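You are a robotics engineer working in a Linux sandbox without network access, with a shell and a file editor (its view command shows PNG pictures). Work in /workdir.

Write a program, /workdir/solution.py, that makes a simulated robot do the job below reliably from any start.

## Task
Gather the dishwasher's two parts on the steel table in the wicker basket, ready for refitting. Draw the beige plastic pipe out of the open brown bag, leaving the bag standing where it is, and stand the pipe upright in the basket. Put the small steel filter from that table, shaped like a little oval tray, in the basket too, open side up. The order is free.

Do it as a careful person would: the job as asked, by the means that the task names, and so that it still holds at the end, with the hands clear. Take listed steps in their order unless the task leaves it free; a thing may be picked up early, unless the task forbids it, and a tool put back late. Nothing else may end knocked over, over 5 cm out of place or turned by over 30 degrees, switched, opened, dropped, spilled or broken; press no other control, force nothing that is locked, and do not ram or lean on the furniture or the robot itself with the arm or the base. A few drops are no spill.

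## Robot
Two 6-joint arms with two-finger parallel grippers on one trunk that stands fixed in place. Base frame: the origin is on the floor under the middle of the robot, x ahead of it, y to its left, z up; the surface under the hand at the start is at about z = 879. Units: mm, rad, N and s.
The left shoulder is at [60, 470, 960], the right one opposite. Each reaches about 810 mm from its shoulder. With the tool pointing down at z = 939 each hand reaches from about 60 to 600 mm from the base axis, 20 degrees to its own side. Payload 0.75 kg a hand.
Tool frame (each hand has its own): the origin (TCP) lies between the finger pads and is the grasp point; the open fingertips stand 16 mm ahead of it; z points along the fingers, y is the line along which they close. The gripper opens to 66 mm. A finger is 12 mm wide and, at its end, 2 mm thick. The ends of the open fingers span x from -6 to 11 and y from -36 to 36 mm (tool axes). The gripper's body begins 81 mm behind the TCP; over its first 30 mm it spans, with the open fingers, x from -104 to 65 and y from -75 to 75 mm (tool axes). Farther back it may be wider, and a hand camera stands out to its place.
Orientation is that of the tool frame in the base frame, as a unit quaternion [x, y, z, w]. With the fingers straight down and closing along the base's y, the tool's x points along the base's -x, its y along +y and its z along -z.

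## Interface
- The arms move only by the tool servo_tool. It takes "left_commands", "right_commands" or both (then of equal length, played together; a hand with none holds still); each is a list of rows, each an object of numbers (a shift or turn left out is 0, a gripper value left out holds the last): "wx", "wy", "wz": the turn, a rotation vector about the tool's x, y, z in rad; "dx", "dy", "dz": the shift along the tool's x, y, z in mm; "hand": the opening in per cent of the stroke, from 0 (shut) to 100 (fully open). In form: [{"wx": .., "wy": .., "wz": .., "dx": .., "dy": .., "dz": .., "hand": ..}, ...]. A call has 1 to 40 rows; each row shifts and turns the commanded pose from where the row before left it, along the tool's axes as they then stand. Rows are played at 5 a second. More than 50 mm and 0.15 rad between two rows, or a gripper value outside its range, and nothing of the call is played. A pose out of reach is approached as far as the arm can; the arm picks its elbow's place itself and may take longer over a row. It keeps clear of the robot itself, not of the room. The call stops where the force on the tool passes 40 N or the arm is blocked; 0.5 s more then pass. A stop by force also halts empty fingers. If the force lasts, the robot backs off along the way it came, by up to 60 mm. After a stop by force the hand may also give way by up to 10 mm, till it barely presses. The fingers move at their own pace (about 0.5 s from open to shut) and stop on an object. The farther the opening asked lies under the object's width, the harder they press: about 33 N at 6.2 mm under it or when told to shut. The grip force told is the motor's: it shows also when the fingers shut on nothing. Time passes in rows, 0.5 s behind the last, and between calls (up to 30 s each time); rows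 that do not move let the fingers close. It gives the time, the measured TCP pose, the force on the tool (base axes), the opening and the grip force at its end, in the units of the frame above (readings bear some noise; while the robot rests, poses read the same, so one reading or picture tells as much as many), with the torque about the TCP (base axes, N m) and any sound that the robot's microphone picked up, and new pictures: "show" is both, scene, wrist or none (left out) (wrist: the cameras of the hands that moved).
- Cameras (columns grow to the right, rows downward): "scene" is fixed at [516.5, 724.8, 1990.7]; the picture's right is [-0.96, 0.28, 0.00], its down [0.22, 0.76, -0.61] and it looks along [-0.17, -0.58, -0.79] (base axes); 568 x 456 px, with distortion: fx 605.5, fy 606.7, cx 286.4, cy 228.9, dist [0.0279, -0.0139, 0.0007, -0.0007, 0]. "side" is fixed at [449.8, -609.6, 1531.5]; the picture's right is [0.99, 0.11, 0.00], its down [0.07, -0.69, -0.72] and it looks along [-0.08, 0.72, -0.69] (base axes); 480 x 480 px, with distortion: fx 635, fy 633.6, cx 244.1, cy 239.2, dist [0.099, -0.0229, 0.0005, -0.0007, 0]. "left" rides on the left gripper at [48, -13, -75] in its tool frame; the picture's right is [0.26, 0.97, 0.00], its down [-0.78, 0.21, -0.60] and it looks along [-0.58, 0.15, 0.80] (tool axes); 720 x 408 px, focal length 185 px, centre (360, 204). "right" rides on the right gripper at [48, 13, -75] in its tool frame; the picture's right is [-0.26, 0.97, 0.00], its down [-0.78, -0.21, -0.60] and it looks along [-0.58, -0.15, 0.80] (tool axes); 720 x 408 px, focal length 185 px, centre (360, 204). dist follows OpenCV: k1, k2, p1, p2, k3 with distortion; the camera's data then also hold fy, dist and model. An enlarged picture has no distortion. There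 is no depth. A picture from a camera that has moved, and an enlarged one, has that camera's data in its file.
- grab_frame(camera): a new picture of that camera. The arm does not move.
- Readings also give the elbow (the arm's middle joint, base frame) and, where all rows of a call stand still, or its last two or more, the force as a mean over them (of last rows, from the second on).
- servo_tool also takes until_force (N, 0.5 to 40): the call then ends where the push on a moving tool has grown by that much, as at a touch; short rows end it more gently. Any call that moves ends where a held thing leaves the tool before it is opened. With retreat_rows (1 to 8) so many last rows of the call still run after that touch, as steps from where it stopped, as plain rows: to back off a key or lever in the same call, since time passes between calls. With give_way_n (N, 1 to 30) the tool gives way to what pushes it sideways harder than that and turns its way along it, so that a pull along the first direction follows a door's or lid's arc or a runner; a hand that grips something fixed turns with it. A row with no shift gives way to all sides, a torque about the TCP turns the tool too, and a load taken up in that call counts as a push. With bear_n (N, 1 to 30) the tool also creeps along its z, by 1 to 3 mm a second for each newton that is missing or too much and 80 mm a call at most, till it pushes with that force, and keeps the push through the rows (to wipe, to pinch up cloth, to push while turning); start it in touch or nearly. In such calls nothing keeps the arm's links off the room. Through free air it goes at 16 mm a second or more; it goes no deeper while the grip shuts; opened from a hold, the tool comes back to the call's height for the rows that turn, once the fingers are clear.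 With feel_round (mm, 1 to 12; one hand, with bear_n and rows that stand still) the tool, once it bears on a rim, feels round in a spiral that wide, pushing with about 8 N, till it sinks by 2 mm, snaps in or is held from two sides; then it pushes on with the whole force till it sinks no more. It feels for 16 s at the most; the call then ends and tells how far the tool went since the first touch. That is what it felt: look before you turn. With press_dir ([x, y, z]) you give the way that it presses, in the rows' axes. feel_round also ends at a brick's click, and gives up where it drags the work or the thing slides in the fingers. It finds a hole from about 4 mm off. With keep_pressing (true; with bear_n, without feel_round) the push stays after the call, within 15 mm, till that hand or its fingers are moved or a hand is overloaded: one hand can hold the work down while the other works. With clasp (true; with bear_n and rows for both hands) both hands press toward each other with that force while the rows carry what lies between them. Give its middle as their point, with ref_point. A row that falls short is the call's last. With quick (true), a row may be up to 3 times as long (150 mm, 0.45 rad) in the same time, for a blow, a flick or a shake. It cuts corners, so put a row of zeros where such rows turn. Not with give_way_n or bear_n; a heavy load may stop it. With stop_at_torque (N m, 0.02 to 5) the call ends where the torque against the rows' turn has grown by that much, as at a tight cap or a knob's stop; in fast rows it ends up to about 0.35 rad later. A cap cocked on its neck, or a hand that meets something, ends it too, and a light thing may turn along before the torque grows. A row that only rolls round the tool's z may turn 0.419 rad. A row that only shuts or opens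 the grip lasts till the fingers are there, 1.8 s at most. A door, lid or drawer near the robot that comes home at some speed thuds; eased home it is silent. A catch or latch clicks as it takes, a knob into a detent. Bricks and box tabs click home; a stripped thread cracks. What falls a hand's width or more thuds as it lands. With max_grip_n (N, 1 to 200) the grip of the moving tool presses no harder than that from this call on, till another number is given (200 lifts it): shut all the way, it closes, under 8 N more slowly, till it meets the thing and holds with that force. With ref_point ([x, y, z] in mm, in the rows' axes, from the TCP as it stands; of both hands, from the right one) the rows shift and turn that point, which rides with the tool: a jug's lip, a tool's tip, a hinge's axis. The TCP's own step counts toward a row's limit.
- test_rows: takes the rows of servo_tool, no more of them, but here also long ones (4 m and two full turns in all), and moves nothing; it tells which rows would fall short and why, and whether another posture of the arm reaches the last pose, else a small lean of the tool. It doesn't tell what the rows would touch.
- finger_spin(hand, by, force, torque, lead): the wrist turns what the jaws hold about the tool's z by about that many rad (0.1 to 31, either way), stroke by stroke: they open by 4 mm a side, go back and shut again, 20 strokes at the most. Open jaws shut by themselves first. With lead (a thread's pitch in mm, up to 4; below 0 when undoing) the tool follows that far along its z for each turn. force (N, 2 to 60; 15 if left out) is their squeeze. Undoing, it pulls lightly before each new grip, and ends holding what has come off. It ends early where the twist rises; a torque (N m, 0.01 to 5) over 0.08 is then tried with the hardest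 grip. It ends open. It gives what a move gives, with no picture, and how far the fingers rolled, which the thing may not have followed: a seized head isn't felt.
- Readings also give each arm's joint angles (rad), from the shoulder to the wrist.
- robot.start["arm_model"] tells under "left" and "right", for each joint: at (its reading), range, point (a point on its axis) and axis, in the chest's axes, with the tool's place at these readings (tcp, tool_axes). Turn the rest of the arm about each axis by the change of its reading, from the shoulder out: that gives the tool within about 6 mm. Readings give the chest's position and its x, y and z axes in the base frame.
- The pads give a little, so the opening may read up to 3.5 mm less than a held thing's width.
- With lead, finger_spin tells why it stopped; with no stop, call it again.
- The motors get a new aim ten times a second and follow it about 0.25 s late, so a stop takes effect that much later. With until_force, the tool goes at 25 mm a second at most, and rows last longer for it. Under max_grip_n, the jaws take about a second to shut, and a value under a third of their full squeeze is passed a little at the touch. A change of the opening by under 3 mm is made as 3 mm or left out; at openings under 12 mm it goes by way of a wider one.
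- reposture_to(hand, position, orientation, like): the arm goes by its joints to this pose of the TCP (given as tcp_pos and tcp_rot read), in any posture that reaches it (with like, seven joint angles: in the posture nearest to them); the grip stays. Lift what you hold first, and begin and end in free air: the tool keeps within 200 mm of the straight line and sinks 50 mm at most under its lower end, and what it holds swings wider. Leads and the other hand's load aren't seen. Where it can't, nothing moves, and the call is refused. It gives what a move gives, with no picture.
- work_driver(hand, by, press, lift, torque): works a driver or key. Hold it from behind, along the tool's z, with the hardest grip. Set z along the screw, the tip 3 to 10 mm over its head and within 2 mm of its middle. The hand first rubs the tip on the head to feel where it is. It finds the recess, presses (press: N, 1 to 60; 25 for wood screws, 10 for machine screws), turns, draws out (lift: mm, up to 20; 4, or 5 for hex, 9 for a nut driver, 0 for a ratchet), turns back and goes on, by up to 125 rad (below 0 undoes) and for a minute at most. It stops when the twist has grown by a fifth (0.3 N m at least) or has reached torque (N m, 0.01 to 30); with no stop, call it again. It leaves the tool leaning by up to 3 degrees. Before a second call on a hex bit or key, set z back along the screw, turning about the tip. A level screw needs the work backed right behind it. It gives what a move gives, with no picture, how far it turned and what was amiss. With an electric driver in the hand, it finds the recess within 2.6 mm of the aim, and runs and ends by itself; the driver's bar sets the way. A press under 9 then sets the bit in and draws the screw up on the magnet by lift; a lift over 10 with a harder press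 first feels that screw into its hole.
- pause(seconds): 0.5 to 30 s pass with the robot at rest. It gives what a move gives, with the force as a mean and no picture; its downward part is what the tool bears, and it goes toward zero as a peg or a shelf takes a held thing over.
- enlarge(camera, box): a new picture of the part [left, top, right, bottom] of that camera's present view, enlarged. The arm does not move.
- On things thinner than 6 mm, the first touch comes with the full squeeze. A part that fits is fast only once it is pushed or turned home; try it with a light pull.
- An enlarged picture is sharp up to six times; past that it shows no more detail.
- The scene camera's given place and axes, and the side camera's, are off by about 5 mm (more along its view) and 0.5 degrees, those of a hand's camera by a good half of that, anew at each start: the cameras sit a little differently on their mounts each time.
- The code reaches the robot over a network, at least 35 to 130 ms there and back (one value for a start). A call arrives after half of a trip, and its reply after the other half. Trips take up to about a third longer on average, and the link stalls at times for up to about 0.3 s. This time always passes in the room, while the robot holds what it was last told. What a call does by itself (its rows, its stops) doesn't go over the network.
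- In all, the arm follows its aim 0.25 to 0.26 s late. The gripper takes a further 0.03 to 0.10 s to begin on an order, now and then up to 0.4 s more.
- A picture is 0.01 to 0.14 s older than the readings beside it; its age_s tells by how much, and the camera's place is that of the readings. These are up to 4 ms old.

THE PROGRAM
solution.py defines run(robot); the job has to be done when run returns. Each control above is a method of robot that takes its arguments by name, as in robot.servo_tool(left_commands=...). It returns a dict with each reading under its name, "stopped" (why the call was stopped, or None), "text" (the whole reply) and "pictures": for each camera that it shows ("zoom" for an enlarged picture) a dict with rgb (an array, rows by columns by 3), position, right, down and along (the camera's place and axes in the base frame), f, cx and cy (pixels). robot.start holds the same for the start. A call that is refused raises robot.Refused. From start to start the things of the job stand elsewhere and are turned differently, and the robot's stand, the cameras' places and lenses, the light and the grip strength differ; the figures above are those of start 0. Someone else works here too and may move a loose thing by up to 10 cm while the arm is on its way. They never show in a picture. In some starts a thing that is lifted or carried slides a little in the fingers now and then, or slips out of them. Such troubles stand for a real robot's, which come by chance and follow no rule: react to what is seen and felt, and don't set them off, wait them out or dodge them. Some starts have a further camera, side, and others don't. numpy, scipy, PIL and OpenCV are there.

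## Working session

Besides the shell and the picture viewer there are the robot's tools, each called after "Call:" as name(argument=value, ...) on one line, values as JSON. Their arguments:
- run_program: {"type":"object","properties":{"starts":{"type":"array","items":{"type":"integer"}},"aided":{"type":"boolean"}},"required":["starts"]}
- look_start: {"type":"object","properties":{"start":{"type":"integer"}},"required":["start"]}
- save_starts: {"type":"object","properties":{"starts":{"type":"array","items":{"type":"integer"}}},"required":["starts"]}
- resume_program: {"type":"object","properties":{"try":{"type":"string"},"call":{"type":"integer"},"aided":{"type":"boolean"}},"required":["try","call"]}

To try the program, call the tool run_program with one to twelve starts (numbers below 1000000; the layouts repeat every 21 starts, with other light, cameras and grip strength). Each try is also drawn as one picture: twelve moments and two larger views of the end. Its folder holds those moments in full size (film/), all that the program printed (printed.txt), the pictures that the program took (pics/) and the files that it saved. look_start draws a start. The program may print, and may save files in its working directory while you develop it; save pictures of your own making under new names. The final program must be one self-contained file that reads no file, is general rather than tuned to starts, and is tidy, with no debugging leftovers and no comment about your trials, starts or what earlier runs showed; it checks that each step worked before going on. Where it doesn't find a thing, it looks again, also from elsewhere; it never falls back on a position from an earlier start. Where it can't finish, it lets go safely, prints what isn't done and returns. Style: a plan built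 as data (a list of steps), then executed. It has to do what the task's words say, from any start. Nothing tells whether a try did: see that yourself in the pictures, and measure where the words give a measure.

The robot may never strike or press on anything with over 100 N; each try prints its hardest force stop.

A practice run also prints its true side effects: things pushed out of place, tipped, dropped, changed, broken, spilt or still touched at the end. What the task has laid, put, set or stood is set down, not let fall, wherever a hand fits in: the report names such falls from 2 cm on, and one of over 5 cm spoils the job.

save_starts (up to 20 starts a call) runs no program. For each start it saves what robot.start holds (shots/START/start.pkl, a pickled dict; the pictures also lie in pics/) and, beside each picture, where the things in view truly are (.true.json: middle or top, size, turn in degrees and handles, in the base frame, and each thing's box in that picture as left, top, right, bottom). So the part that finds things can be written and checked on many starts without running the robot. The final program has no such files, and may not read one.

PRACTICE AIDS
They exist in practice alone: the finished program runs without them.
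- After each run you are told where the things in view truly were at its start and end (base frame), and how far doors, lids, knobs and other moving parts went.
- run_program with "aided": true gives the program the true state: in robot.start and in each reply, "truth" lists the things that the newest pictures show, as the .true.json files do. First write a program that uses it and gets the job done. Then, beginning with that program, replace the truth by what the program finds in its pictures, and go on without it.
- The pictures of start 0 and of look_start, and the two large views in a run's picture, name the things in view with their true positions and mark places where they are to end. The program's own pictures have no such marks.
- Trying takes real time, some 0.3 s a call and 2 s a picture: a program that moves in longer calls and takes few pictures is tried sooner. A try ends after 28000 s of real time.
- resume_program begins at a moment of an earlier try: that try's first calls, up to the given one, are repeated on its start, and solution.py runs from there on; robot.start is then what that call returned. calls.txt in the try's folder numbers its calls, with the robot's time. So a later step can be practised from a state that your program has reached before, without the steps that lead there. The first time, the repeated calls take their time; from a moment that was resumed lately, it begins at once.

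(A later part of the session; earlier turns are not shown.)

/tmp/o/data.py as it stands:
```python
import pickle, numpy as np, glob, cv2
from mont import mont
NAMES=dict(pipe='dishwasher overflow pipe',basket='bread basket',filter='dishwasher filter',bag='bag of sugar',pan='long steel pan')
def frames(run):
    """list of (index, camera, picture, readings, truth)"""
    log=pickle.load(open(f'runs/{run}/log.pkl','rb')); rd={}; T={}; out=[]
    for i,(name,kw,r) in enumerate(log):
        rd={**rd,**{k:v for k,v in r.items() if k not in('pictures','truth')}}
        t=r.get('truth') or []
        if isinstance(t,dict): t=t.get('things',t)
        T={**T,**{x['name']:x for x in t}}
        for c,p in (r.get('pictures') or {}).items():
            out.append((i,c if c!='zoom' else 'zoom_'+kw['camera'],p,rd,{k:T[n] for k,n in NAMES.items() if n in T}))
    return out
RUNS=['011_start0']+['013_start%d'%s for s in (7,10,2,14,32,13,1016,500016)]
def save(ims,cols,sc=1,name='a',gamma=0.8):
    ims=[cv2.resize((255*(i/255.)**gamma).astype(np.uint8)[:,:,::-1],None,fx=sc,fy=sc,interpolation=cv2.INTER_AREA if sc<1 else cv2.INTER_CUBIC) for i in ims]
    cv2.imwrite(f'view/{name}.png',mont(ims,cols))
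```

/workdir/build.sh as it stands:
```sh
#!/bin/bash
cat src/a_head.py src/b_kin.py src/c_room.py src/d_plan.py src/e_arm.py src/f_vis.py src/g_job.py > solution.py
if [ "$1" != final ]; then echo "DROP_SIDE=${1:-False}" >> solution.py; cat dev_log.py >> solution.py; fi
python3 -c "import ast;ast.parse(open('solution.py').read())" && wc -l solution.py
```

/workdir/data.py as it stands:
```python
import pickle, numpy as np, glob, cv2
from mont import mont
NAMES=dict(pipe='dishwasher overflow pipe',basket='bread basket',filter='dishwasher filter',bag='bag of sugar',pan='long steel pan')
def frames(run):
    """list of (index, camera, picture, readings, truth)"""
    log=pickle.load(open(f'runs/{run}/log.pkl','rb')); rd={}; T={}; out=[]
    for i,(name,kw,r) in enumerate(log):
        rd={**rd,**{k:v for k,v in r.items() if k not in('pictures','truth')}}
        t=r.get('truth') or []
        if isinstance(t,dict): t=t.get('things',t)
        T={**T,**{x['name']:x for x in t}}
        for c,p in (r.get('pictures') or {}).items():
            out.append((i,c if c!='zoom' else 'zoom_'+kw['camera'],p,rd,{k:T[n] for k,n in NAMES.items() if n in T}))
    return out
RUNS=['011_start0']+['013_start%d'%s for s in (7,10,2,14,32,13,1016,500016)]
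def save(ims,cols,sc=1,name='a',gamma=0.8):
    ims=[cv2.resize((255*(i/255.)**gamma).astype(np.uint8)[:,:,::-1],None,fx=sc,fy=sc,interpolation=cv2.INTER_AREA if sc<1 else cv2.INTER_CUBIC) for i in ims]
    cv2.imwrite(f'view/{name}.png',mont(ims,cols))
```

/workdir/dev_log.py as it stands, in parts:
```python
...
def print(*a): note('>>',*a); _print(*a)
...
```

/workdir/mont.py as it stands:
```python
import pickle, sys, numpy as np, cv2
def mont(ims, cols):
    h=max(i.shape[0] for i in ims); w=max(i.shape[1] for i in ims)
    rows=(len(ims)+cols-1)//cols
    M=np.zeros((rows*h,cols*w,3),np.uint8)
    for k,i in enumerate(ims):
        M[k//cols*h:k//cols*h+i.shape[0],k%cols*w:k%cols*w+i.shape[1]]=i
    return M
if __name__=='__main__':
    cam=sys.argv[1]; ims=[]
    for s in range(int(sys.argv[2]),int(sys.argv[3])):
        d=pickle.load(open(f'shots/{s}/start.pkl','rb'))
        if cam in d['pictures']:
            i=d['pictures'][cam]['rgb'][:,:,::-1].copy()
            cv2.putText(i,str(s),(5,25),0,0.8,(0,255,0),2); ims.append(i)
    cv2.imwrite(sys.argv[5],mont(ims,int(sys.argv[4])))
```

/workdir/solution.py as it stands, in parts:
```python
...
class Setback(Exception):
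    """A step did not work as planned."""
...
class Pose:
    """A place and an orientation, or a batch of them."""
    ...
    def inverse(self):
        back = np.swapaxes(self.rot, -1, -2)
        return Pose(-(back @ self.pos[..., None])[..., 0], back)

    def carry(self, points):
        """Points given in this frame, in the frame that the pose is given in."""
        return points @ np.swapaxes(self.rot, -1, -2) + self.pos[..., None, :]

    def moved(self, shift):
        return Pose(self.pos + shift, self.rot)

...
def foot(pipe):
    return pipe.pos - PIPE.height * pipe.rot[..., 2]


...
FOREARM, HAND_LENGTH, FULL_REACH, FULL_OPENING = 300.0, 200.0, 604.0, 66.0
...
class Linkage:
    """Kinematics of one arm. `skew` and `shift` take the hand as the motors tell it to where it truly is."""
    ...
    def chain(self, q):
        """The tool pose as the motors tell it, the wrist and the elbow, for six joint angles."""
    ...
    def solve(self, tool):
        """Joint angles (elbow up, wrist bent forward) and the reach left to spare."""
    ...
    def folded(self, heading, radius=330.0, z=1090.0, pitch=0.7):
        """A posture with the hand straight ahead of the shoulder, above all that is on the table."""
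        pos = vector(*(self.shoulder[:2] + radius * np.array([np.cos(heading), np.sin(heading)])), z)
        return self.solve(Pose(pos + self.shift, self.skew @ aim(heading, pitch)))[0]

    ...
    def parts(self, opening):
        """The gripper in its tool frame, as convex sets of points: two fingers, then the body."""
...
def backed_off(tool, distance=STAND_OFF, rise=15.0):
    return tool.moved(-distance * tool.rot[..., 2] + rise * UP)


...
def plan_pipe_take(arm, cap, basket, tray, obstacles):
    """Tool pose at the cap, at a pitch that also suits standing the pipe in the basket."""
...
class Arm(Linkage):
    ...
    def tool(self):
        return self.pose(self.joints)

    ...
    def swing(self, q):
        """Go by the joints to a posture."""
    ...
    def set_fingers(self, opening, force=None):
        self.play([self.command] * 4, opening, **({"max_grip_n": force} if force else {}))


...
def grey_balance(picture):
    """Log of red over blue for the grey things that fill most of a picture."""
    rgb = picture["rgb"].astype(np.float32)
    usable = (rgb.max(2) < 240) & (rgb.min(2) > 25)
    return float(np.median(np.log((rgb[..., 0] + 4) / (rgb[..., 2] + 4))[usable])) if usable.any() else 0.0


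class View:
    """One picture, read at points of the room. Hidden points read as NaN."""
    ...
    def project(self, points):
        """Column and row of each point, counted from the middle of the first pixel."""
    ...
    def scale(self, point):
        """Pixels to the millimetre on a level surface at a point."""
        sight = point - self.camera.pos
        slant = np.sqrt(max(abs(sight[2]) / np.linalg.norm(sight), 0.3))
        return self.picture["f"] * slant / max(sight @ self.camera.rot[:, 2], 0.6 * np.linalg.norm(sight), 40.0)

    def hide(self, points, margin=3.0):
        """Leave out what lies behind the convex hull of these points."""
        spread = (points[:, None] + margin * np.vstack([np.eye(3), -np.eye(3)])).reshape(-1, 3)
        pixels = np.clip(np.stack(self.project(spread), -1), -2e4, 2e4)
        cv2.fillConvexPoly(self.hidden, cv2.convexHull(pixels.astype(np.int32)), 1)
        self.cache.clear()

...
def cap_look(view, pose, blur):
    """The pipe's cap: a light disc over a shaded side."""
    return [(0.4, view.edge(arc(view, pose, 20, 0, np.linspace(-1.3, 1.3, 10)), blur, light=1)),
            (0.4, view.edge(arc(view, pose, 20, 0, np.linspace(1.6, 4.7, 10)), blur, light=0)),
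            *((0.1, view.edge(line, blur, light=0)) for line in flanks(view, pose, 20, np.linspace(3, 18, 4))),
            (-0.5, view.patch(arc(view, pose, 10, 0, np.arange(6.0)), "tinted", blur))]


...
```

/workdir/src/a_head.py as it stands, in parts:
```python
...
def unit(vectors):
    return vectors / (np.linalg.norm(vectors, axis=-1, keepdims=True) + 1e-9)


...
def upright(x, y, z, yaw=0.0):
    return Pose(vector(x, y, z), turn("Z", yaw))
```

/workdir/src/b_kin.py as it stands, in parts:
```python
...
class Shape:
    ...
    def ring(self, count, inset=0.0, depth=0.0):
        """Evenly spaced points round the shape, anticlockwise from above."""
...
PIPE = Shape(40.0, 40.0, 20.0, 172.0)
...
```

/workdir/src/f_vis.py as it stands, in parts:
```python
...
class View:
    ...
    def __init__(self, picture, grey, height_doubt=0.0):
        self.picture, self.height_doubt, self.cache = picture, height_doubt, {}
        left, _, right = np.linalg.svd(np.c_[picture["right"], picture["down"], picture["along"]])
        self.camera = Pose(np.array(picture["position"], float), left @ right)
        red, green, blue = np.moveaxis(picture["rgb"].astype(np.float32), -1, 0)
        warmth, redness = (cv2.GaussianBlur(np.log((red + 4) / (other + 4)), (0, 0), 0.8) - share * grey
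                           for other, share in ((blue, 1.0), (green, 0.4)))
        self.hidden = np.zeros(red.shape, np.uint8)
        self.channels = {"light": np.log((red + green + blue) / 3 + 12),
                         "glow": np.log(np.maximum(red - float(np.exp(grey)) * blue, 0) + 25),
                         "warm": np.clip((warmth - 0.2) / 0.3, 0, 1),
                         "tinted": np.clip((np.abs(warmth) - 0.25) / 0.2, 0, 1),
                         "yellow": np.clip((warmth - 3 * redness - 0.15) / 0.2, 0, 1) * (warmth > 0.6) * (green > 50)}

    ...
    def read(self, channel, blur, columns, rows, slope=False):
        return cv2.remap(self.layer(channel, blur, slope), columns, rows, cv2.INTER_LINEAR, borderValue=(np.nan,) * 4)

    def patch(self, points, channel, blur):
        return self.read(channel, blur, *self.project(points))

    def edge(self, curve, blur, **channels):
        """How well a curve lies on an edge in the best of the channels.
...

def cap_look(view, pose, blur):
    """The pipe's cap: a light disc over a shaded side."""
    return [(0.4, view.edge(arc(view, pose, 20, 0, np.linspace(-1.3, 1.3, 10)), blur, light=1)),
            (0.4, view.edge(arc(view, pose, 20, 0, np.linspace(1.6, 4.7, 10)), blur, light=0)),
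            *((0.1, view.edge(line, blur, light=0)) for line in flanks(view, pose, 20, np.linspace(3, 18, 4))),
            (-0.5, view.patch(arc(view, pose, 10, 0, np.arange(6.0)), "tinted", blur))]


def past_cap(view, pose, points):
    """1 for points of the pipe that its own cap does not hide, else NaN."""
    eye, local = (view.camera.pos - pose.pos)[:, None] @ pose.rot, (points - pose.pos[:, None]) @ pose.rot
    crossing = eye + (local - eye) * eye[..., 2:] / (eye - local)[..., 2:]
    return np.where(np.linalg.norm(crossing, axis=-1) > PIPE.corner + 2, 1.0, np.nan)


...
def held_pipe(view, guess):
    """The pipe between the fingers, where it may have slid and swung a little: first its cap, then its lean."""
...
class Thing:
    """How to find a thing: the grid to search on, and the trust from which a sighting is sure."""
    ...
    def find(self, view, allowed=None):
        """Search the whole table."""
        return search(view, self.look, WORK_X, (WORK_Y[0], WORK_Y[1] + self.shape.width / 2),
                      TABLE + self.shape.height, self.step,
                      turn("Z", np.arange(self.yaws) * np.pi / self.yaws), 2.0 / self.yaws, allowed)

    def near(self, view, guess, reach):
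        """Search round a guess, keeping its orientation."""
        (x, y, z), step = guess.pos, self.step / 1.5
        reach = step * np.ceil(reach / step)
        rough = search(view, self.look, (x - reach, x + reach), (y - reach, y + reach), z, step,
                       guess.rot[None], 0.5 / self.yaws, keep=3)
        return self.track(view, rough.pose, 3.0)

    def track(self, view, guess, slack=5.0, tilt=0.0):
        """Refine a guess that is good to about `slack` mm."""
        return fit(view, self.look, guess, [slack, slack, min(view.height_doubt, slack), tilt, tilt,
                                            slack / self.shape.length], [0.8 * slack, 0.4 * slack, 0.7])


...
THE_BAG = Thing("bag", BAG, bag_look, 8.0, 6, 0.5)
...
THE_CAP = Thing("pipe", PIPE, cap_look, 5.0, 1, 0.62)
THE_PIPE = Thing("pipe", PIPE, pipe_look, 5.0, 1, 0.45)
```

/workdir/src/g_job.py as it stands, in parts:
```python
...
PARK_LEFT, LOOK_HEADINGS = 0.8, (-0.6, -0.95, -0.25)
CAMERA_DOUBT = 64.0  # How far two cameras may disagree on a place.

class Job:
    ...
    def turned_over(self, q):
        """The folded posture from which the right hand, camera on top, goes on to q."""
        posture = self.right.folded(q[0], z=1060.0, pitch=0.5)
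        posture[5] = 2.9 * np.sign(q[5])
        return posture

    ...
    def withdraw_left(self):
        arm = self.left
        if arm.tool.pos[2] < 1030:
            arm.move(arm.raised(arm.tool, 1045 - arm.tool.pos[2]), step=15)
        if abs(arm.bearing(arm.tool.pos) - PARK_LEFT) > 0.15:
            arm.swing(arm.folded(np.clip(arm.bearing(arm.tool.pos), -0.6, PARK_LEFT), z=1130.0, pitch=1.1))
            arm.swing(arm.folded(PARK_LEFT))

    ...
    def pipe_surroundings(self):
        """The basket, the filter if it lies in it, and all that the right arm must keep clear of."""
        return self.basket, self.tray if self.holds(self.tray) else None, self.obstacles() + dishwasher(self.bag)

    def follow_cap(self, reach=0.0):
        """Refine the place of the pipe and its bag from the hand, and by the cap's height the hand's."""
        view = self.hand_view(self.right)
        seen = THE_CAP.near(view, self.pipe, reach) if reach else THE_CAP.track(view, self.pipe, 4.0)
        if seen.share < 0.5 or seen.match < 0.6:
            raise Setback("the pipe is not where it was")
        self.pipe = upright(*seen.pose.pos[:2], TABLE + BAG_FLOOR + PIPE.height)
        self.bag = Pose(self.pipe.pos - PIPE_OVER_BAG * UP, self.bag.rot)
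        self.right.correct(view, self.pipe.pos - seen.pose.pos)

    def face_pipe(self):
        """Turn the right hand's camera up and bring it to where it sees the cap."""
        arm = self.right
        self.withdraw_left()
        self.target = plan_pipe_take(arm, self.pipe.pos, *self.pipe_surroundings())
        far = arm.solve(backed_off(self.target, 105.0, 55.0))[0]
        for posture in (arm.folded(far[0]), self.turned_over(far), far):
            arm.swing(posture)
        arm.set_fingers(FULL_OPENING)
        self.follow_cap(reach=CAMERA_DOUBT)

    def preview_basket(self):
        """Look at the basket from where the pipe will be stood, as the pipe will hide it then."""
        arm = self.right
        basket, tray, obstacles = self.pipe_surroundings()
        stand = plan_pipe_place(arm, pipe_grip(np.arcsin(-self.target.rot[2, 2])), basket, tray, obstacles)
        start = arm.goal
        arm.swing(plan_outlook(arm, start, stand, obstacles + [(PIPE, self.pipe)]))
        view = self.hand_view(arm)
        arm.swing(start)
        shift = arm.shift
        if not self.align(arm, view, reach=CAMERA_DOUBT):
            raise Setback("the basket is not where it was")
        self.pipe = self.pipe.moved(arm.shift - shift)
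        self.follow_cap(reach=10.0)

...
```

```bash
cd /workdir && cat > capdata.py <<'E'
"""collect the right hand's cap views of logged runs: picture, levelled camera, fitted pose, true pose"""
import pickle,glob,sys,numpy as np
import solution as S
from data import NAMES
out=[]
for d in sorted(sum([glob.glob(f'runs/{p}*') for p in sys.argv[1:]],[])):
    try: log=pickle.load(open(d+'/log.pkl','rb')); marks=pickle.load(open(d+'/marks.pkl','rb'))
    except Exception: continue
    grey=S.grey_balance(log[0][2]['pictures']['right']); readings={}; state=[]
    for n,kw,r in log: readings={**readings,**{k:v for k,v in r.items() if k.startswith('right')}}; state.append(readings)
    seen=set()
    for i,name,pos,rot,cpos,crot in marks:
        if name!='pipe' or not i or 'right' not in log[i[0]][2]['pictures'] or i[0] in seen: continue
        i=i[0]; seen.add(i); pic=log[i][2]['pictures']['right']; rd=state[i]
        L=S.Linkage('right'); told=L.chain(np.delete(rd['right_joint angles'],2))[0]
        v=S.View(pic,grey); mount=told.inverse()@v.camera; tool=S.Pose(cpos,crot)@mount.inverse()
        t=log[i][2].get('truth') or []
        if isinstance(t,dict): t=t.get('things',t)
        T={x['name']:x for x in t}; p=T.get(NAMES['pipe']); b=T.get(NAMES['bag'])
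        kind='held' if rd['right_width']<50 else ('bag' if p and p['foot_top_z'][0]<882.5 else 'stood')
        out.append(dict(run=d[5:],i=i,pic=pic,grey=grey,cam=(cpos,crot),tool=(tool.pos,tool.rot),w=rd['right_width'],pose=(pos,rot),kind=kind,true=p and p['centre']))
    del log
pickle.dump(out,open('cap.pkl','wb')); import collections; print(len(out),collections.Counter(o['kind'] for o in out),len({o['run'][4:] for o in out}))
E
python3 capdata.py 020 022 023 024 027 029 && cat > capview.py <<'E'
import pickle,numpy as np,cv2
import solution as S
D=pickle.load(open('cap.pkl','rb'))
def view(o,hide=True):
    v=S.View(o['pic'],o['grey'],6.0 if o['kind']!='held' else 0.0); v.camera=S.Pose(*o['cam'])
    if hide and o['kind']!='held':
        for part in S.Linkage('right').parts(round(o['w']))[:3]: v.hide(S.Pose(*o['tool']).carry(part))
    return v
def pose(o): return S.Pose(*o['pose'])
def batch(p): return S.Pose(p.pos[None],p.rot[None])
def crop(o,size=150,p=None):
    v=view(o); p=p or pose(o); c,r=v.project((p.pos-[0,0,15])[None]); h=55*o['pic']['f']/np.linalg.norm(p.pos-v.camera.pos)
    M=np.array([[size/2/h,0,size/2-c[0]*size/2/h],[0,size/2/h,size/2-r[0]*size/2/h]])
    return cv2.warpAffine(o['pic']['rgb'],M,(size,size),flags=cv2.INTER_CUBIC)
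E
python3 - <<'E'
import sys; sys.path.insert(0,'/workdir')
from capview import *
from PIL import Image
first={}
for o in D:
    if o['kind']=='bag':
        v=view(o); cues=S.cap_look(v,batch(pose(o)),0.7*v.scale(pose(o).pos))
        first.setdefault(o['run'],[]).append((o,[np.nanmean(c) if np.isfinite(c).any() else np.nan for w,c in cues],sum(w*np.nan_to_num(c).mean() for w,c in cues)/np.average([np.isfinite(c).mean() for w,c in cues],weights=[max(w,0) for w,c in cues])))
rows=sorted(first.items(),key=lambda kv:min(x[2] for x in kv[1]))
for r,l in rows[:9]: print(r,'match',' '.join('%.2f'%x[2] for x in l[:5]),'| first cues',np.round(l[0][1],2))
print('median',np.median([x[2] for r,l in rows for x in l]))
Image.fromarray(np.vstack([np.hstack([crop(l[k][0]) for r,l in rows[:8]]) for k in (0,2,4)])).save('view/caps.png')
E
```

```text
420 Counter({'bag': 260, 'held': 120, 'stood': 40}) 39
029_start840020 match 0.49 0.41 0.42 0.41 0.44 | first cues [0.21 0.81 0.47 0.96 0.12]
024_start3018 match 0.72 0.74 0.85 0.84 0.87 | first cues [0.62 0.85 0.32 0.96 0.  ]
020_start2109 match 0.79 0.78 0.80 0.72 0.81 | first cues [0.87 0.81 0.37 0.77 0.  ]
020_start2101 match 0.81 0.83 0.83 0.75 0.73 | first cues [0.86 0.87 0.32 0.82 0.  ]
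020_start2100 match 0.78 0.80 0.78 0.74 0.73 | first cues [0.88 0.84 0.14 0.82 0.  ]
024_start3021 match 0.82 0.85 0.80 0.78 0.79 | first cues [0.9  0.82 0.45 0.85 0.  ]
023_start3009 match 0.73 0.76 0.84 0.83 0.83 | first cues [0.56 0.9  0.52 0.98 0.  ]
023_start3001 match 0.78 0.74 0.76 0.86 0.89 | first cues [0.62 0.94 0.59 0.94 0.  ]
023_start3006 match 0.75 0.76 0.82 0.78 0.74 | first cues [0.64 0.9  0.37 0.92 0.  ]
median 0.8244809806346893
```

View /workdir/view/caps.png

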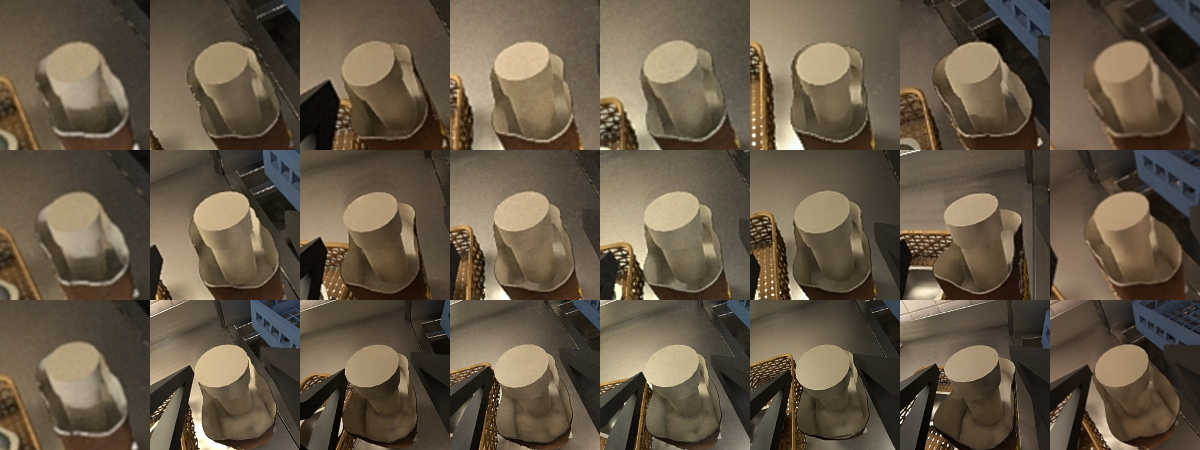

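```bash
cd /workdir && cat > t_cap.py <<'E'
from capview import *
import sys
arc,flanks=S.arc,S.flanks
def make(near,pen=-0.5,shift=0.0):
    def look(view,pose,blur):
        front=arc(view,pose,20,0,np.linspace(-1.3,1.3,10))
        return [*((w,view.edge(front,blur,**ch)) for w,ch in near),
            (0.4,view.edge(arc(view,pose,20,0,np.linspace(1.6,4.7,10)),blur,light=0)),
            *((0.1,view.edge(l,blur,light=0)) for l in flanks(view,pose,20,np.linspace(3,18,4))),
            (pen,view.patch(arc(view,pose,10,0,np.arange(6.0)),'tinted',blur))]
    return look
V={'old':make([(.4,dict(light=1))]),
   'glow':make([(.4,dict(light=1,glow=1))]),
   'half':make([(.2,dict(light=1,glow=1)),(.2,dict(light=0,glow=0))]),
   'half-pen':make([(.2,dict(light=1,glow=1)),(.2,dict(light=0,glow=0))],-0.25),
   'free':make([(.4,dict(light=0,glow=0))])}
first={}
for o in D:
    if o['kind']=='bag': first.setdefault(o['run'],[]).append(o)
rng=np.random.default_rng(1)
for name,look in V.items():
    T=S.Thing('pipe',S.PIPE,look,5.0,1,.62); res=[]; odd=[]; false=[]
    for r,l in first.items():
        for o in (l if '840020' in r else l[:1]):
            v=view(o); p=pose(o); g=S.upright(*(p.pos+np.r_[rng.normal(0,10,2),0]))
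            s=T.near(v,g,64.0); ray=S.unit(p.pos-v.camera.pos); e=s.pose.pos-p.pos
            (odd if '840020' in r else res).append((s.match,np.linalg.norm(e-ray*(e@ray)),abs(e@ray)))
        v.hide(p.carry(S.PIPE.ring(16)),2.0); false.append(T.near(v,g,64.0).trust)
    res,odd=np.array(res),np.array(odd)
    print('%-9s usual match min %.2f med %.2f, off max %.1f/%.1f | odd match %.2f-%.2f off %.1f/%.1f | false max %.2f med %.2f'%(name,res[:,0].min(),np.median(res[:,0]),res[:,1].max(),res[:,2].max(),odd[:,0].min(),odd[:,0].max(),odd[:,1].max(),odd[:,2].max(),max(false),np.median(false)),flush=True)
E
time python3 t_cap.py; ls shots | wc -l; sed -n 1,40p data.py
```

```text
old       usual match min 0.72 med 0.80, off max 0.2/4.0 | odd match 0.41-0.49 off 0.1/0.4 | false max 0.51 med 0.41
glow      usual match min 0.73 med 0.80, off max 0.2/4.7 | odd match 0.60-0.67 off 0.7/5.4 | false max 0.56 med 0.44
half      usual match min 0.73 med 0.81, off max 0.2/4.2 | odd match 0.60-0.67 off 0.7/5.4 | false max 0.57 med 0.43
half-pen  usual match min 0.73 med 0.81, off max 0.2/4.5 | odd match 0.64-0.70 off 0.7/6.2 | false max 0.57 med 0.44
free      usual match min 0.73 med 0.81, off max 0.2/4.1 | odd match 0.60-0.67 off 0.7/4.9 | false max 0.52 med 0.44
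80
import pickle, numpy as np, glob, cv2
from mont import mont
NAMES=dict(pipe='dishwasher overflow pipe',basket='bread basket',filter='dishwasher filter',bag='bag of sugar',pan='long steel pan')
def frames(run):
    """list of (index, camera, picture, readings, truth)"""
    log=pickle.load(open(f'runs/{run}/log.pkl','rb')); rd={}; T={}; out=[]
    for i,(name,kw,r) in enumerate(log):
        rd={**rd,**{k:v for k,v in r.items() if k not in('pictures','truth')}}
        t=r.get('truth') or []
        if isinstance(t,dict): t=t.get('things',t)
        T={**T,**{x['name']:x for x in t}}
        for c,p in (r.get('pictures') or {}).items():
            out.append((i,c if c!='zoom' else 'zoom_'+kw['camera'],p,rd,{k:T[n] for k,n in NAMES.items() if n in T}))
    return out
RUNS=['011_start0']+['013_start%d'%s for s in (7,10,2,14,32,13,1016,500016)]
def save(ims,cols,sc=1,name='a',gamma=0.8):
    ims=[cv2.resize((255*(i/255.)**gamma).astype(np.uint8)[:,:,::-1],None,fx=sc,fy=sc,interpolation=cv2.INTER_AREA if sc<1 else cv2.INTER_CUBIC) for i in ims]
    cv2.imwrite(f'view/{name}.png',mont(ims,cols))
real	1m47.363s
user	1m46.941s
sys	0m0.560s
```

Call:
save_starts(starts=[840020,600001,600002,600003,600004,600005,600006,600007,600008,600009,600010,600011,600012,600013,600014,600015,600016,600017,600018,600019])

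```text
shots/840020: start.pkl, pics/000_scene.true.json, pics/000_right.true.json, pics/000_left.true.json, pics/000_side.true.json
shots/600001: start.pkl, pics/000_scene.true.json, pics/000_right.true.json, pics/000_left.true.json, pics/000_side.true.json
shots/600002: start.pkl, pics/000_scene.true.json, pics/000_right.true.json, pics/000_left.true.json, pics/000_side.true.json
shots/600003: start.pkl, pics/000_scene.true.json, pics/000_right.true.json, pics/000_left.true.json, pics/000_side.true.json
shots/600004: start.pkl, pics/000_scene.true.json, pics/000_right.true.json, pics/000_left.true.json, pics/000_side.true.json
shots/600005: start.pkl, pics/000_scene.true.json, pics/000_right.true.json, pics/000_left.true.json, pics/000_side.true.json
shots/600006: start.pkl, pics/000_scene.true.json, pics/000_right.true.json, pics/000_left.true.json, pics/000_side.true.json
shots/600007: start.pkl, pics/000_scene.true.json, pics/000_right.true.json, pics/000_left.true.json, pics/000_side.true.json
shots/600008: start.pkl, pics/000_scene.true.json, pics/000_right.true.json, pics/000_left.true.json, pics/000_side.true.json
shots/600009: start.pkl, pics/000_scene.true.json, pics/000_right.true.json, pics/000_left.true.json, pics/000_side.true.json
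shots/600010: start.pkl, pics/000_scene.true.json, pics/000_right.true.json, pics/000_left.true.json, pics/000_side.true.json
shots/600011: start.pkl, pics/000_scene.true.json, pics/000_right.true.json, pics/000_left.true.json, pics/000_side.true.json
shots/600012: start.pkl, pics/000_scene.true.json, pics/000_right.true.json, pics/000_left.true.json, pics/000_side.true.json
shots/600013: start.pkl, pics/000_scene.true.json, pics/000_right.true.json, pics/000_left.true.json, pics/000_side.true.json
shots/600014: start.pkl, pics/000_scene.true.json, pics/000_right.true.json, pics/000_left.true.json, pics/000_side.true.json
shots/600015: start.pkl, pics/000_scene.true.json, pics/000_right.true.json, pics/000_left.true.json, pics/000_side.true.json
shots/600016: start.pkl, pics/000_scene.true.json, pics/000_right.true.json, pics/000_left.true.json, pics/000_side.true.json
shots/600017: start.pkl, pics/000_scene.true.json, pics/000_right.true.json, pics/000_left.true.json, pics/000_side.true.json
shots/600018: start.pkl, pics/000_scene.true.json, pics/000_right.true.json, pics/000_left.true.json, pics/000_side.true.json
shots/600019: start.pkl, pics/000_scene.true.json, pics/000_right.true.json, pics/000_left.true.json, pics/000_side.true.json
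```

```bash
cd /workdir && cat > lightscan.py <<'E'
import pickle,glob,json,numpy as np,cv2,sys
from data import NAMES
ims=[]; rows=[]
for d in sorted(glob.glob('shots/'+(sys.argv[1] if len(sys.argv)>1 else '*')),key=lambda d:int(d[6:])):
    t=json.load(open(d+'/pics/000_right.true.json')); t=t.get('things',t) if isinstance(t,dict) else t
    T={x['name']:x for x in t}; p=T.get(NAMES['pipe']) or T.get(NAMES['bag'])
    rgb=cv2.imread(d+'/pics/000_right.png')
    if p is None: continue
    key=[k for k in p if 'box' in k][0]; l,tp,r,b=p[key]; cx,cy=(l+r)/2,(tp+b)/2; h=0.75*max(r-l,b-tp)+12
    s=48/h; im=cv2.warpAffine(rgb,np.array([[s,0,48-cx*s],[0,s,48-cy*s]]),(96,96),flags=cv2.INTER_CUBIC)
    cv2.putText(im,d[6:],(1,9),0,0.33,(0,255,255),1); ims.append(im)
while len(ims)%14: ims.append(np.zeros_like(ims[0]))
cv2.imwrite('view/light.png',np.vstack([np.hstack(ims[i:i+14]) for i in range(0,len(ims),14)]))
E
python3 lightscan.py
```

```text
Traceback (most recent call last):
  File "/workdir/lightscan.py", line 9, in <module>
    key=[k for k in p if 'box' in k][0]; l,tp,r,b=p[key]; cx,cy=(l+r)/2,(tp+b)/2; h=0.75*max(r-l,b-tp)+12
        ~~~~~~~~~~~~~~~~~~~~~~~~~~~~^^^
IndexError: list index out of range
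```

View /workdir/view/light.png

```text
The path /workdir/view/light.png does not exist. Please provide a valid path.
```

```bash
cd /workdir && python3 -c "
import json;t=json.load(open('shots/840020/pics/000_right.true.json'));t=t.get('things',t) if isinstance(t,dict) else t;print(t[0])" | cut -c1-500
```

```text
{'name': 'dishwasher overflow pipe', 'centre': [508.0, -100.0, 968.0], 'size': [40.0, 40.0, 172.0], 'yaw': 180.0, 'tilt': 0, 'foot_top_z': [882.0, 1054.0]}
```

```bash
cd /workdir && cat > lightscan.py <<'E'
import pickle,glob,json,numpy as np,cv2,sys
from data import NAMES
import solution as S
ims=[]
for d in sorted(sum([glob.glob('shots/'+a) for a in sys.argv[1:] or ['*']],[]),key=lambda d:int(d[6:])):
    T={}
    for f in glob.glob(d+'/pics/*.true.json'):
        t=json.load(open(f)); t=t.get('things',t) if isinstance(t,dict) else t
        T.update({x['name']:x for x in t})
    p=T.get(NAMES['pipe']) or T.get(NAMES['bag'])
    if p is None: continue
    pic=pickle.load(open(d+'/start.pkl','rb'))['pictures']['scene']; v=S.View(pic,0.0); at=np.r_[p['centre'][:2],1010.]
    c,r=v.project(at[None]); h=75*pic['f']/np.linalg.norm(at-v.camera.pos); s=48/h
    im=cv2.warpAffine(pic['rgb'][:,:,::-1].copy(),np.array([[s,0,48-c[0]*s],[0,s,48-r[0]*s]]),(96,96),flags=cv2.INTER_CUBIC)
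    cv2.putText(im,d[6:],(1,9),0,0.36,(0,255,255),1); ims.append(im)
while len(ims)%14: ims.append(np.zeros_like(ims[0]))
cv2.imwrite('view/light.png',np.vstack([np.hstack(ims[i:i+14]) for i in range(0,len(ims),14)]))
E
python3 lightscan.py
```

```text
(no output)
```

View /workdir/view/light.png

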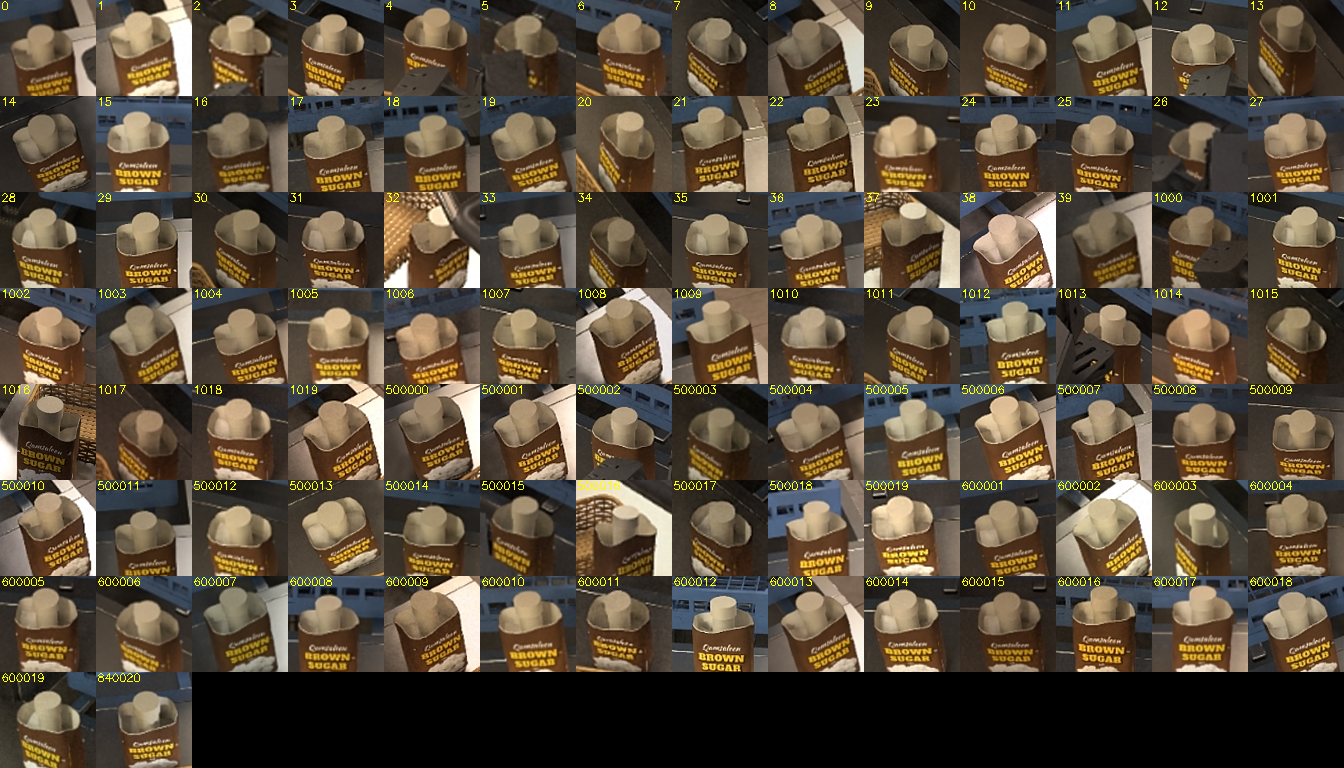

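```bash
cd /workdir && python3 - <<'E'
s=open('src/f_vis.py').read()
s=s.replace('''                         "warm": np.clip((warmth - 0.2) / 0.3, 0, 1),
''','''                         "hue": 2.0 * warmth, "warm": np.clip((warmth - 0.2) / 0.3, 0, 1),
''')
open('src/f_vis.py','w').write(s)
t=open('t_cap.py').read()
a,b=t.index("V={"),t.index("first={}")
t=t[:a]+"""V={'hue':make([(.4,dict(light=1,hue=1))]),
   'half':make([(.2,dict(light=1,hue=1)),(.2,dict(light=0,hue=0))]),
   'free':make([(.4,dict(light=0,hue=0))]),
   'free+':make([(.4,dict(light=0,hue=1))]),
   'free+pen':make([(.4,dict(light=0,hue=1))],-.3)}
"""+t[b:]
open('t_cap.py','w').write(t)
E
./build.sh final; python3 t_cap.py; python3 - <<'E'
import sys; sys.path.insert(0,'/workdir')
from capview import *
w=[]
for o in D:
    if o['kind']=='bag':
        v=view(o); p=batch(pose(o)); w.append((float(np.nanmean(v.patch(S.arc(v,p,10,0,np.arange(6.)),'hue',1.))/2),o['run']))
w.sort(); print(w[0],w[len(w)//2],w[-12],w[-1])
E
```

```text
1368 solution.py
hue       usual match min 0.73 med 0.80, off max 0.2/4.0 | odd match 0.57-0.64 off 0.7/2.7 | false max 0.51 med 0.42
half      usual match min 0.73 med 0.80, off max 0.2/4.5 | odd match 0.57-0.64 off 0.6/4.1 | false max 0.57 med 0.43
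free      usual match min 0.73 med 0.81, off max 0.2/4.0 | odd match 0.57-0.64 off 0.6/5.0 | false max 0.59 med 0.44
free+     usual match min 0.73 med 0.80, off max 0.2/4.0 | odd match 0.57-0.64 off 0.7/4.5 | false max 0.58 med 0.43
free+pen  usual match min 0.73 med 0.80, off max 0.2/4.7 | odd match 0.60-0.66 off 0.6/5.0 | false max 0.51 med 0.42
(-0.03831036016345024, '020_start2111') (0.09912503510713577, '020_start2108') (0.2407693862915039, '020_start2104') (0.2857736647129059, '029_start840020')
```

```bash
cd /workdir && python3 - <<'E'
from capview import *
arc,flanks=S.arc,S.flanks
def make(ch):
    def look(view,pose,blur):
        front=arc(view,pose,20,0,np.linspace(-1.3,1.3,10))
        return [(.4,view.edge(front,blur,**ch)),
            (0.4,view.edge(arc(view,pose,20,0,np.linspace(1.6,4.7,10)),blur,light=0)),
            *((0.1,view.edge(l,blur,light=0)) for l in flanks(view,pose,20,np.linspace(3,18,4))),
            (-.25,view.patch(arc(view,pose,10,0,np.arange(6.0)),'tinted',blur))]
    return look
odd=[o for o in D if '840020' in o['run']][:4]
for label,gain,ch in (('hue2',1,dict(light=0,hue=1)),('hue4',2,dict(light=0,hue=1)),('hue8',4,dict(light=0,hue=1)),('glow',1,dict(light=0,glow=1)),('glow+hue4',2,dict(light=0,glow=1,hue=1))):
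    look=make(ch); T=S.Thing('pipe',S.PIPE,look,5.0,1,.62)
    for o in odd[:2]:
        v=view(o); v.channels['hue']=v.channels['hue']*gain; s=T.track(v,pose(o),4.0); cues=look(v,batch(s.pose),0.7*v.scale(s.pose.pos))
        print(label,'%.2f'%s.match,(s.pose.pos-pose(o).pos).round(1),np.round([np.nanmean(c) for w,c in cues],2),cues[0][1].round(1)[0])
cv2.imwrite('view/odd.png',crop(odd[0],420)[:,:,::-1])
E
```

```text
hue2 0.67 [ 0.4 -0.1 -0.3] [0.57 0.82 0.45 0.96 0.12] [0.8 0.1 0.5 0.7 0.8 0.6 0.6 0.7 0.6 0.3]
hue2 0.61 [ 0.1 -0.  -0. ] [0.58 0.72 0.46 0.87 0.17] [0.8 0.2 0.5 0.7 0.8 0.7 0.6 0.7 0.5 0.3]
hue4 0.69 [ 0.1 -0.  -0. ] [0.62 0.81 0.46 0.96 0.12] [0.8 0.1 0.5 0.8 0.9 0.7 0.7 0.7 0.6 0.3]
hue4 0.63 [ 0.5 -0.1 -0.5] [0.62 0.72 0.46 0.87 0.17] [0.8 0.2 0.6 0.8 0.9 0.8 0.7 0.7 0.5 0.3]
hue8 0.70 [ 0.4 -0.1 -0.3] [0.65 0.82 0.46 0.96 0.12] [0.8 0.1 0.6 0.9 0.9 0.8 0.8 0.7 0.6 0.3]
hue8 0.64 [-0.1  0.   0. ] [0.65 0.72 0.46 0.87 0.17] [0.8 0.2 0.6 0.8 0.9 0.9 0.8 0.7 0.5 0.3]
glow 0.70 [ 0.3 -0.1 -0.3] [0.66 0.81 0.47 0.97 0.12] [0.8 0.7 0.5 0.6 0.8 0.7 0.8 0.7 0.6 0.3]
glow 0.64 [ 0.1 -0.  -0.1] [0.64 0.72 0.46 0.87 0.17] [0.8 0.5 0.6 0.7 0.8 0.8 0.8 0.8 0.5 0.3]
glow+hue4 0.71 [ 0.3 -0.1 -0.3] [0.68 0.81 0.46 0.97 0.12] [0.8 0.7 0.6 0.8 0.9 0.7 0.8 0.7 0.6 0.3]
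glow+hue4 0.65 [ 0.  -0.  -0.1] [0.67 0.72 0.46 0.87 0.17] [0.8 0.5 0.6 0.8 0.9 0.8 0.8 0.8 0.5 0.3]
```

```bash
cd /workdir && python3 - <<'E'
s=open('src/f_vis.py').read()
s=s.replace('''"hue": 2.0 * warmth, "warm"''','''"warm"''')
old=s[s.index('def cap_look'):s.index('def past_cap')]
new='''def cap_look(view, pose, blur):
    """The pipe's cap: a disc that is mostly lighter than the side below it, or else darker or warmer."""
    near, far = (arc(view, pose, 20, 0, np.linspace(*span, 10)) for span in ((-1.3, 1.3), (1.6, 4.7)))
    return [(0.2, view.edge(near, blur, light=1, glow=1)), (0.2, view.edge(near, blur, light=0, glow=1)),
            (0.4, view.edge(far, blur, light=0)),
            *((0.1, view.edge(line, blur, light=0)) for line in flanks(view, pose, 20, np.linspace(3, 18, 4))),
            (-0.25, view.patch(arc(view, pose, 10, 0, np.arange(6.0)), "tinted", blur))]


'''
s=s.replace(old,new); open('src/f_vis.py','w').write(s)
g=open('src/g_job.py').read()
g=g.replace('''        if seen.share < 0.5 or seen.match < 0.6:
            raise Setback("the pipe is not where it was")''','''        if seen.share < 0.5 or seen.match < 0.52:
            raise Setback("the pipe's cap is not to be seen")''')
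old=g[g.index('    def face_pipe'):g.index('    def preview_basket')]
new='''    def face_pipe(self):
        """Turn the right hand's camera up and look for the cap, from several places if need be."""
        arm = self.right
        self.withdraw_left()
        self.target = plan_pipe_take(arm, self.pipe.pos, *self.pipe_surroundings())
        far, *others = (arm.solve(backed_off(self.target, *outlook))[0] for outlook in CAP_OUTLOOKS)
        for posture in (arm.folded(far[0]), self.turned_over(far), far):
            arm.swing(posture)
        arm.set_fingers(FULL_OPENING)
        for posture in others:
            with suppress(Setback):
                self.follow_cap(reach=CAMERA_DOUBT)
                return
            arm.swing(posture)
        self.follow_cap(reach=CAMERA_DOUBT)

'''
g=g.replace(old,new)
g=g.replace('''CAMERA_DOUBT = 64.0''','''CAP_OUTLOOKS = (105.0, 55.0), (65.0, 75.0), (78.0, 35.0)  # How far back from the grip, and how far above it.
CAMERA_DOUBT = 64.0''')
open('src/g_job.py','w').write(g)
E
./build.sh final; awk 'length>120{print FNR": "length}' solution.py
cat > t_cap2.py <<'E'
"""old against new cap model: tracking in the bag, held pipe, stood pipe"""
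from capview import *
import importlib.util,sys
sp=importlib.util.spec_from_file_location('O','old/final_v1.py'); O=importlib.util.module_from_spec(sp); sys.modules['O']=O; sp.loader.exec_module(O)
rng=np.random.default_rng(2); R={}
for k,o in enumerate(D):
    p=pose(o); g=p.moved(rng.normal(0,2,3)); v=view(o)
    if o['kind']=='held' and k%2: continue
    for n,M in (('old',O),('new',S)):
        if o['kind']=='bag': s=M.THE_CAP.track(v,g,4.0)
        elif o['kind']=='held': s=M.held_pipe(v,g)
        else: s=M.THE_PIPE.track(v,M.THE_CAP.near(v,S.upright(*g.pos),16.0).pose,1.5,tilt=.03)
        if '840020' not in o['run']: R.setdefault((o['kind'],n),[]).append((s.match,np.linalg.norm(s.pose.pos-p.pos),np.linalg.norm(S.foot(s.pose)-S.foot(p))))
        elif n=='new': R.setdefault(('odd',n),[]).append((s.match,np.linalg.norm(s.pose.pos-p.pos),0))
for k,r in R.items():
    r=np.array(r); print(k,len(r),'match min %.2f med %.2f | cap off med %.1f max %.1f | foot off med %.1f max %.1f'%(r[:,0].min(),np.median(r[:,0]),np.median(r[:,1]),r[:,1].max(),np.median(r[:,2]),r[:,2].max()))
E
cat > t_bag.py <<'E'
"""bag search in the start pictures, old against new"""
import pickle,glob,json,numpy as np,importlib.util,sys
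import solution as S
from data import NAMES
sp=importlib.util.spec_from_file_location('O','old/final_v1.py'); O=importlib.util.module_from_spec(sp); sys.modules['O']=O; sp.loader.exec_module(O)
R={}
for d in sorted(glob.glob('shots/*'))[-45:]:
    T={}
    for f in glob.glob(d+'/pics/*.true.json'):
        t=json.load(open(f)); t=t.get('things',t) if isinstance(t,dict) else t
        T.update({x['name']:x for x in t})
    pic=pickle.load(open(d+'/start.pkl','rb'))['pictures']['scene']; v=S.View(pic,S.grey_balance(pic))
    for n,M in (('old',O),('new',S)):
        s=M.THE_BAG.find(v); R.setdefault(n,[]).append((s.trust,np.linalg.norm(s.pose.pos[:2]-T[NAMES['pipe']]['centre'][:2])))
for n,r in R.items():
    r=np.array(r); print('bag',n,len(r),'trust min %.2f med %.2f'%(r[:,0].min(),np.median(r[:,0])),'off med %.0f'%np.median(r[:,1]),'worst',np.sort(r[:,1])[-3:].round())
E
(timeout 560 python3 t_bag.py > bag.txt 2>&1 &); timeout 560 python3 t_cap2.py; sleep 20; cat bag.txt
```

```text
1375 solution.py
('bag', 'old') 250 match min 0.71 med 0.83 | cap off med 0.2 max 3.0 | foot off med 0.2 max 3.0
('bag', 'new') 250 match min 0.73 med 0.83 | cap off med 0.2 max 2.8 | foot off med 0.2 max 2.8
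('held', 'old') 60 match min 0.58 med 0.67 | cap off med 0.2 max 0.5 | foot off med 0.2 max 2.3
('held', 'new') 60 match min 0.58 med 0.67 | cap off med 0.1 max 0.4 | foot off med 0.2 max 0.7
('stood', 'old') 40 match min 0.51 med 0.61 | cap off med 0.7 max 1.8 | foot off med 3.0 max 7.5
('stood', 'new') 40 match min 0.51 med 0.61 | cap off med 0.8 max 1.7 | foot off med 3.0 max 7.5
('odd', 'new') 10 match min 0.64 med 0.68 | cap off med 1.7 max 4.7 | foot off med 0.0 max 0.0
bag old 45 trust min 0.37 med 0.74 off med 10 worst [23. 24. 24.]
bag new 45 trust min 0.38 med 0.74 off med 10 worst [23. 24. 24.]
```

```bash
cd /workdir && ./build.sh
```

```text
1440 solution.py
```

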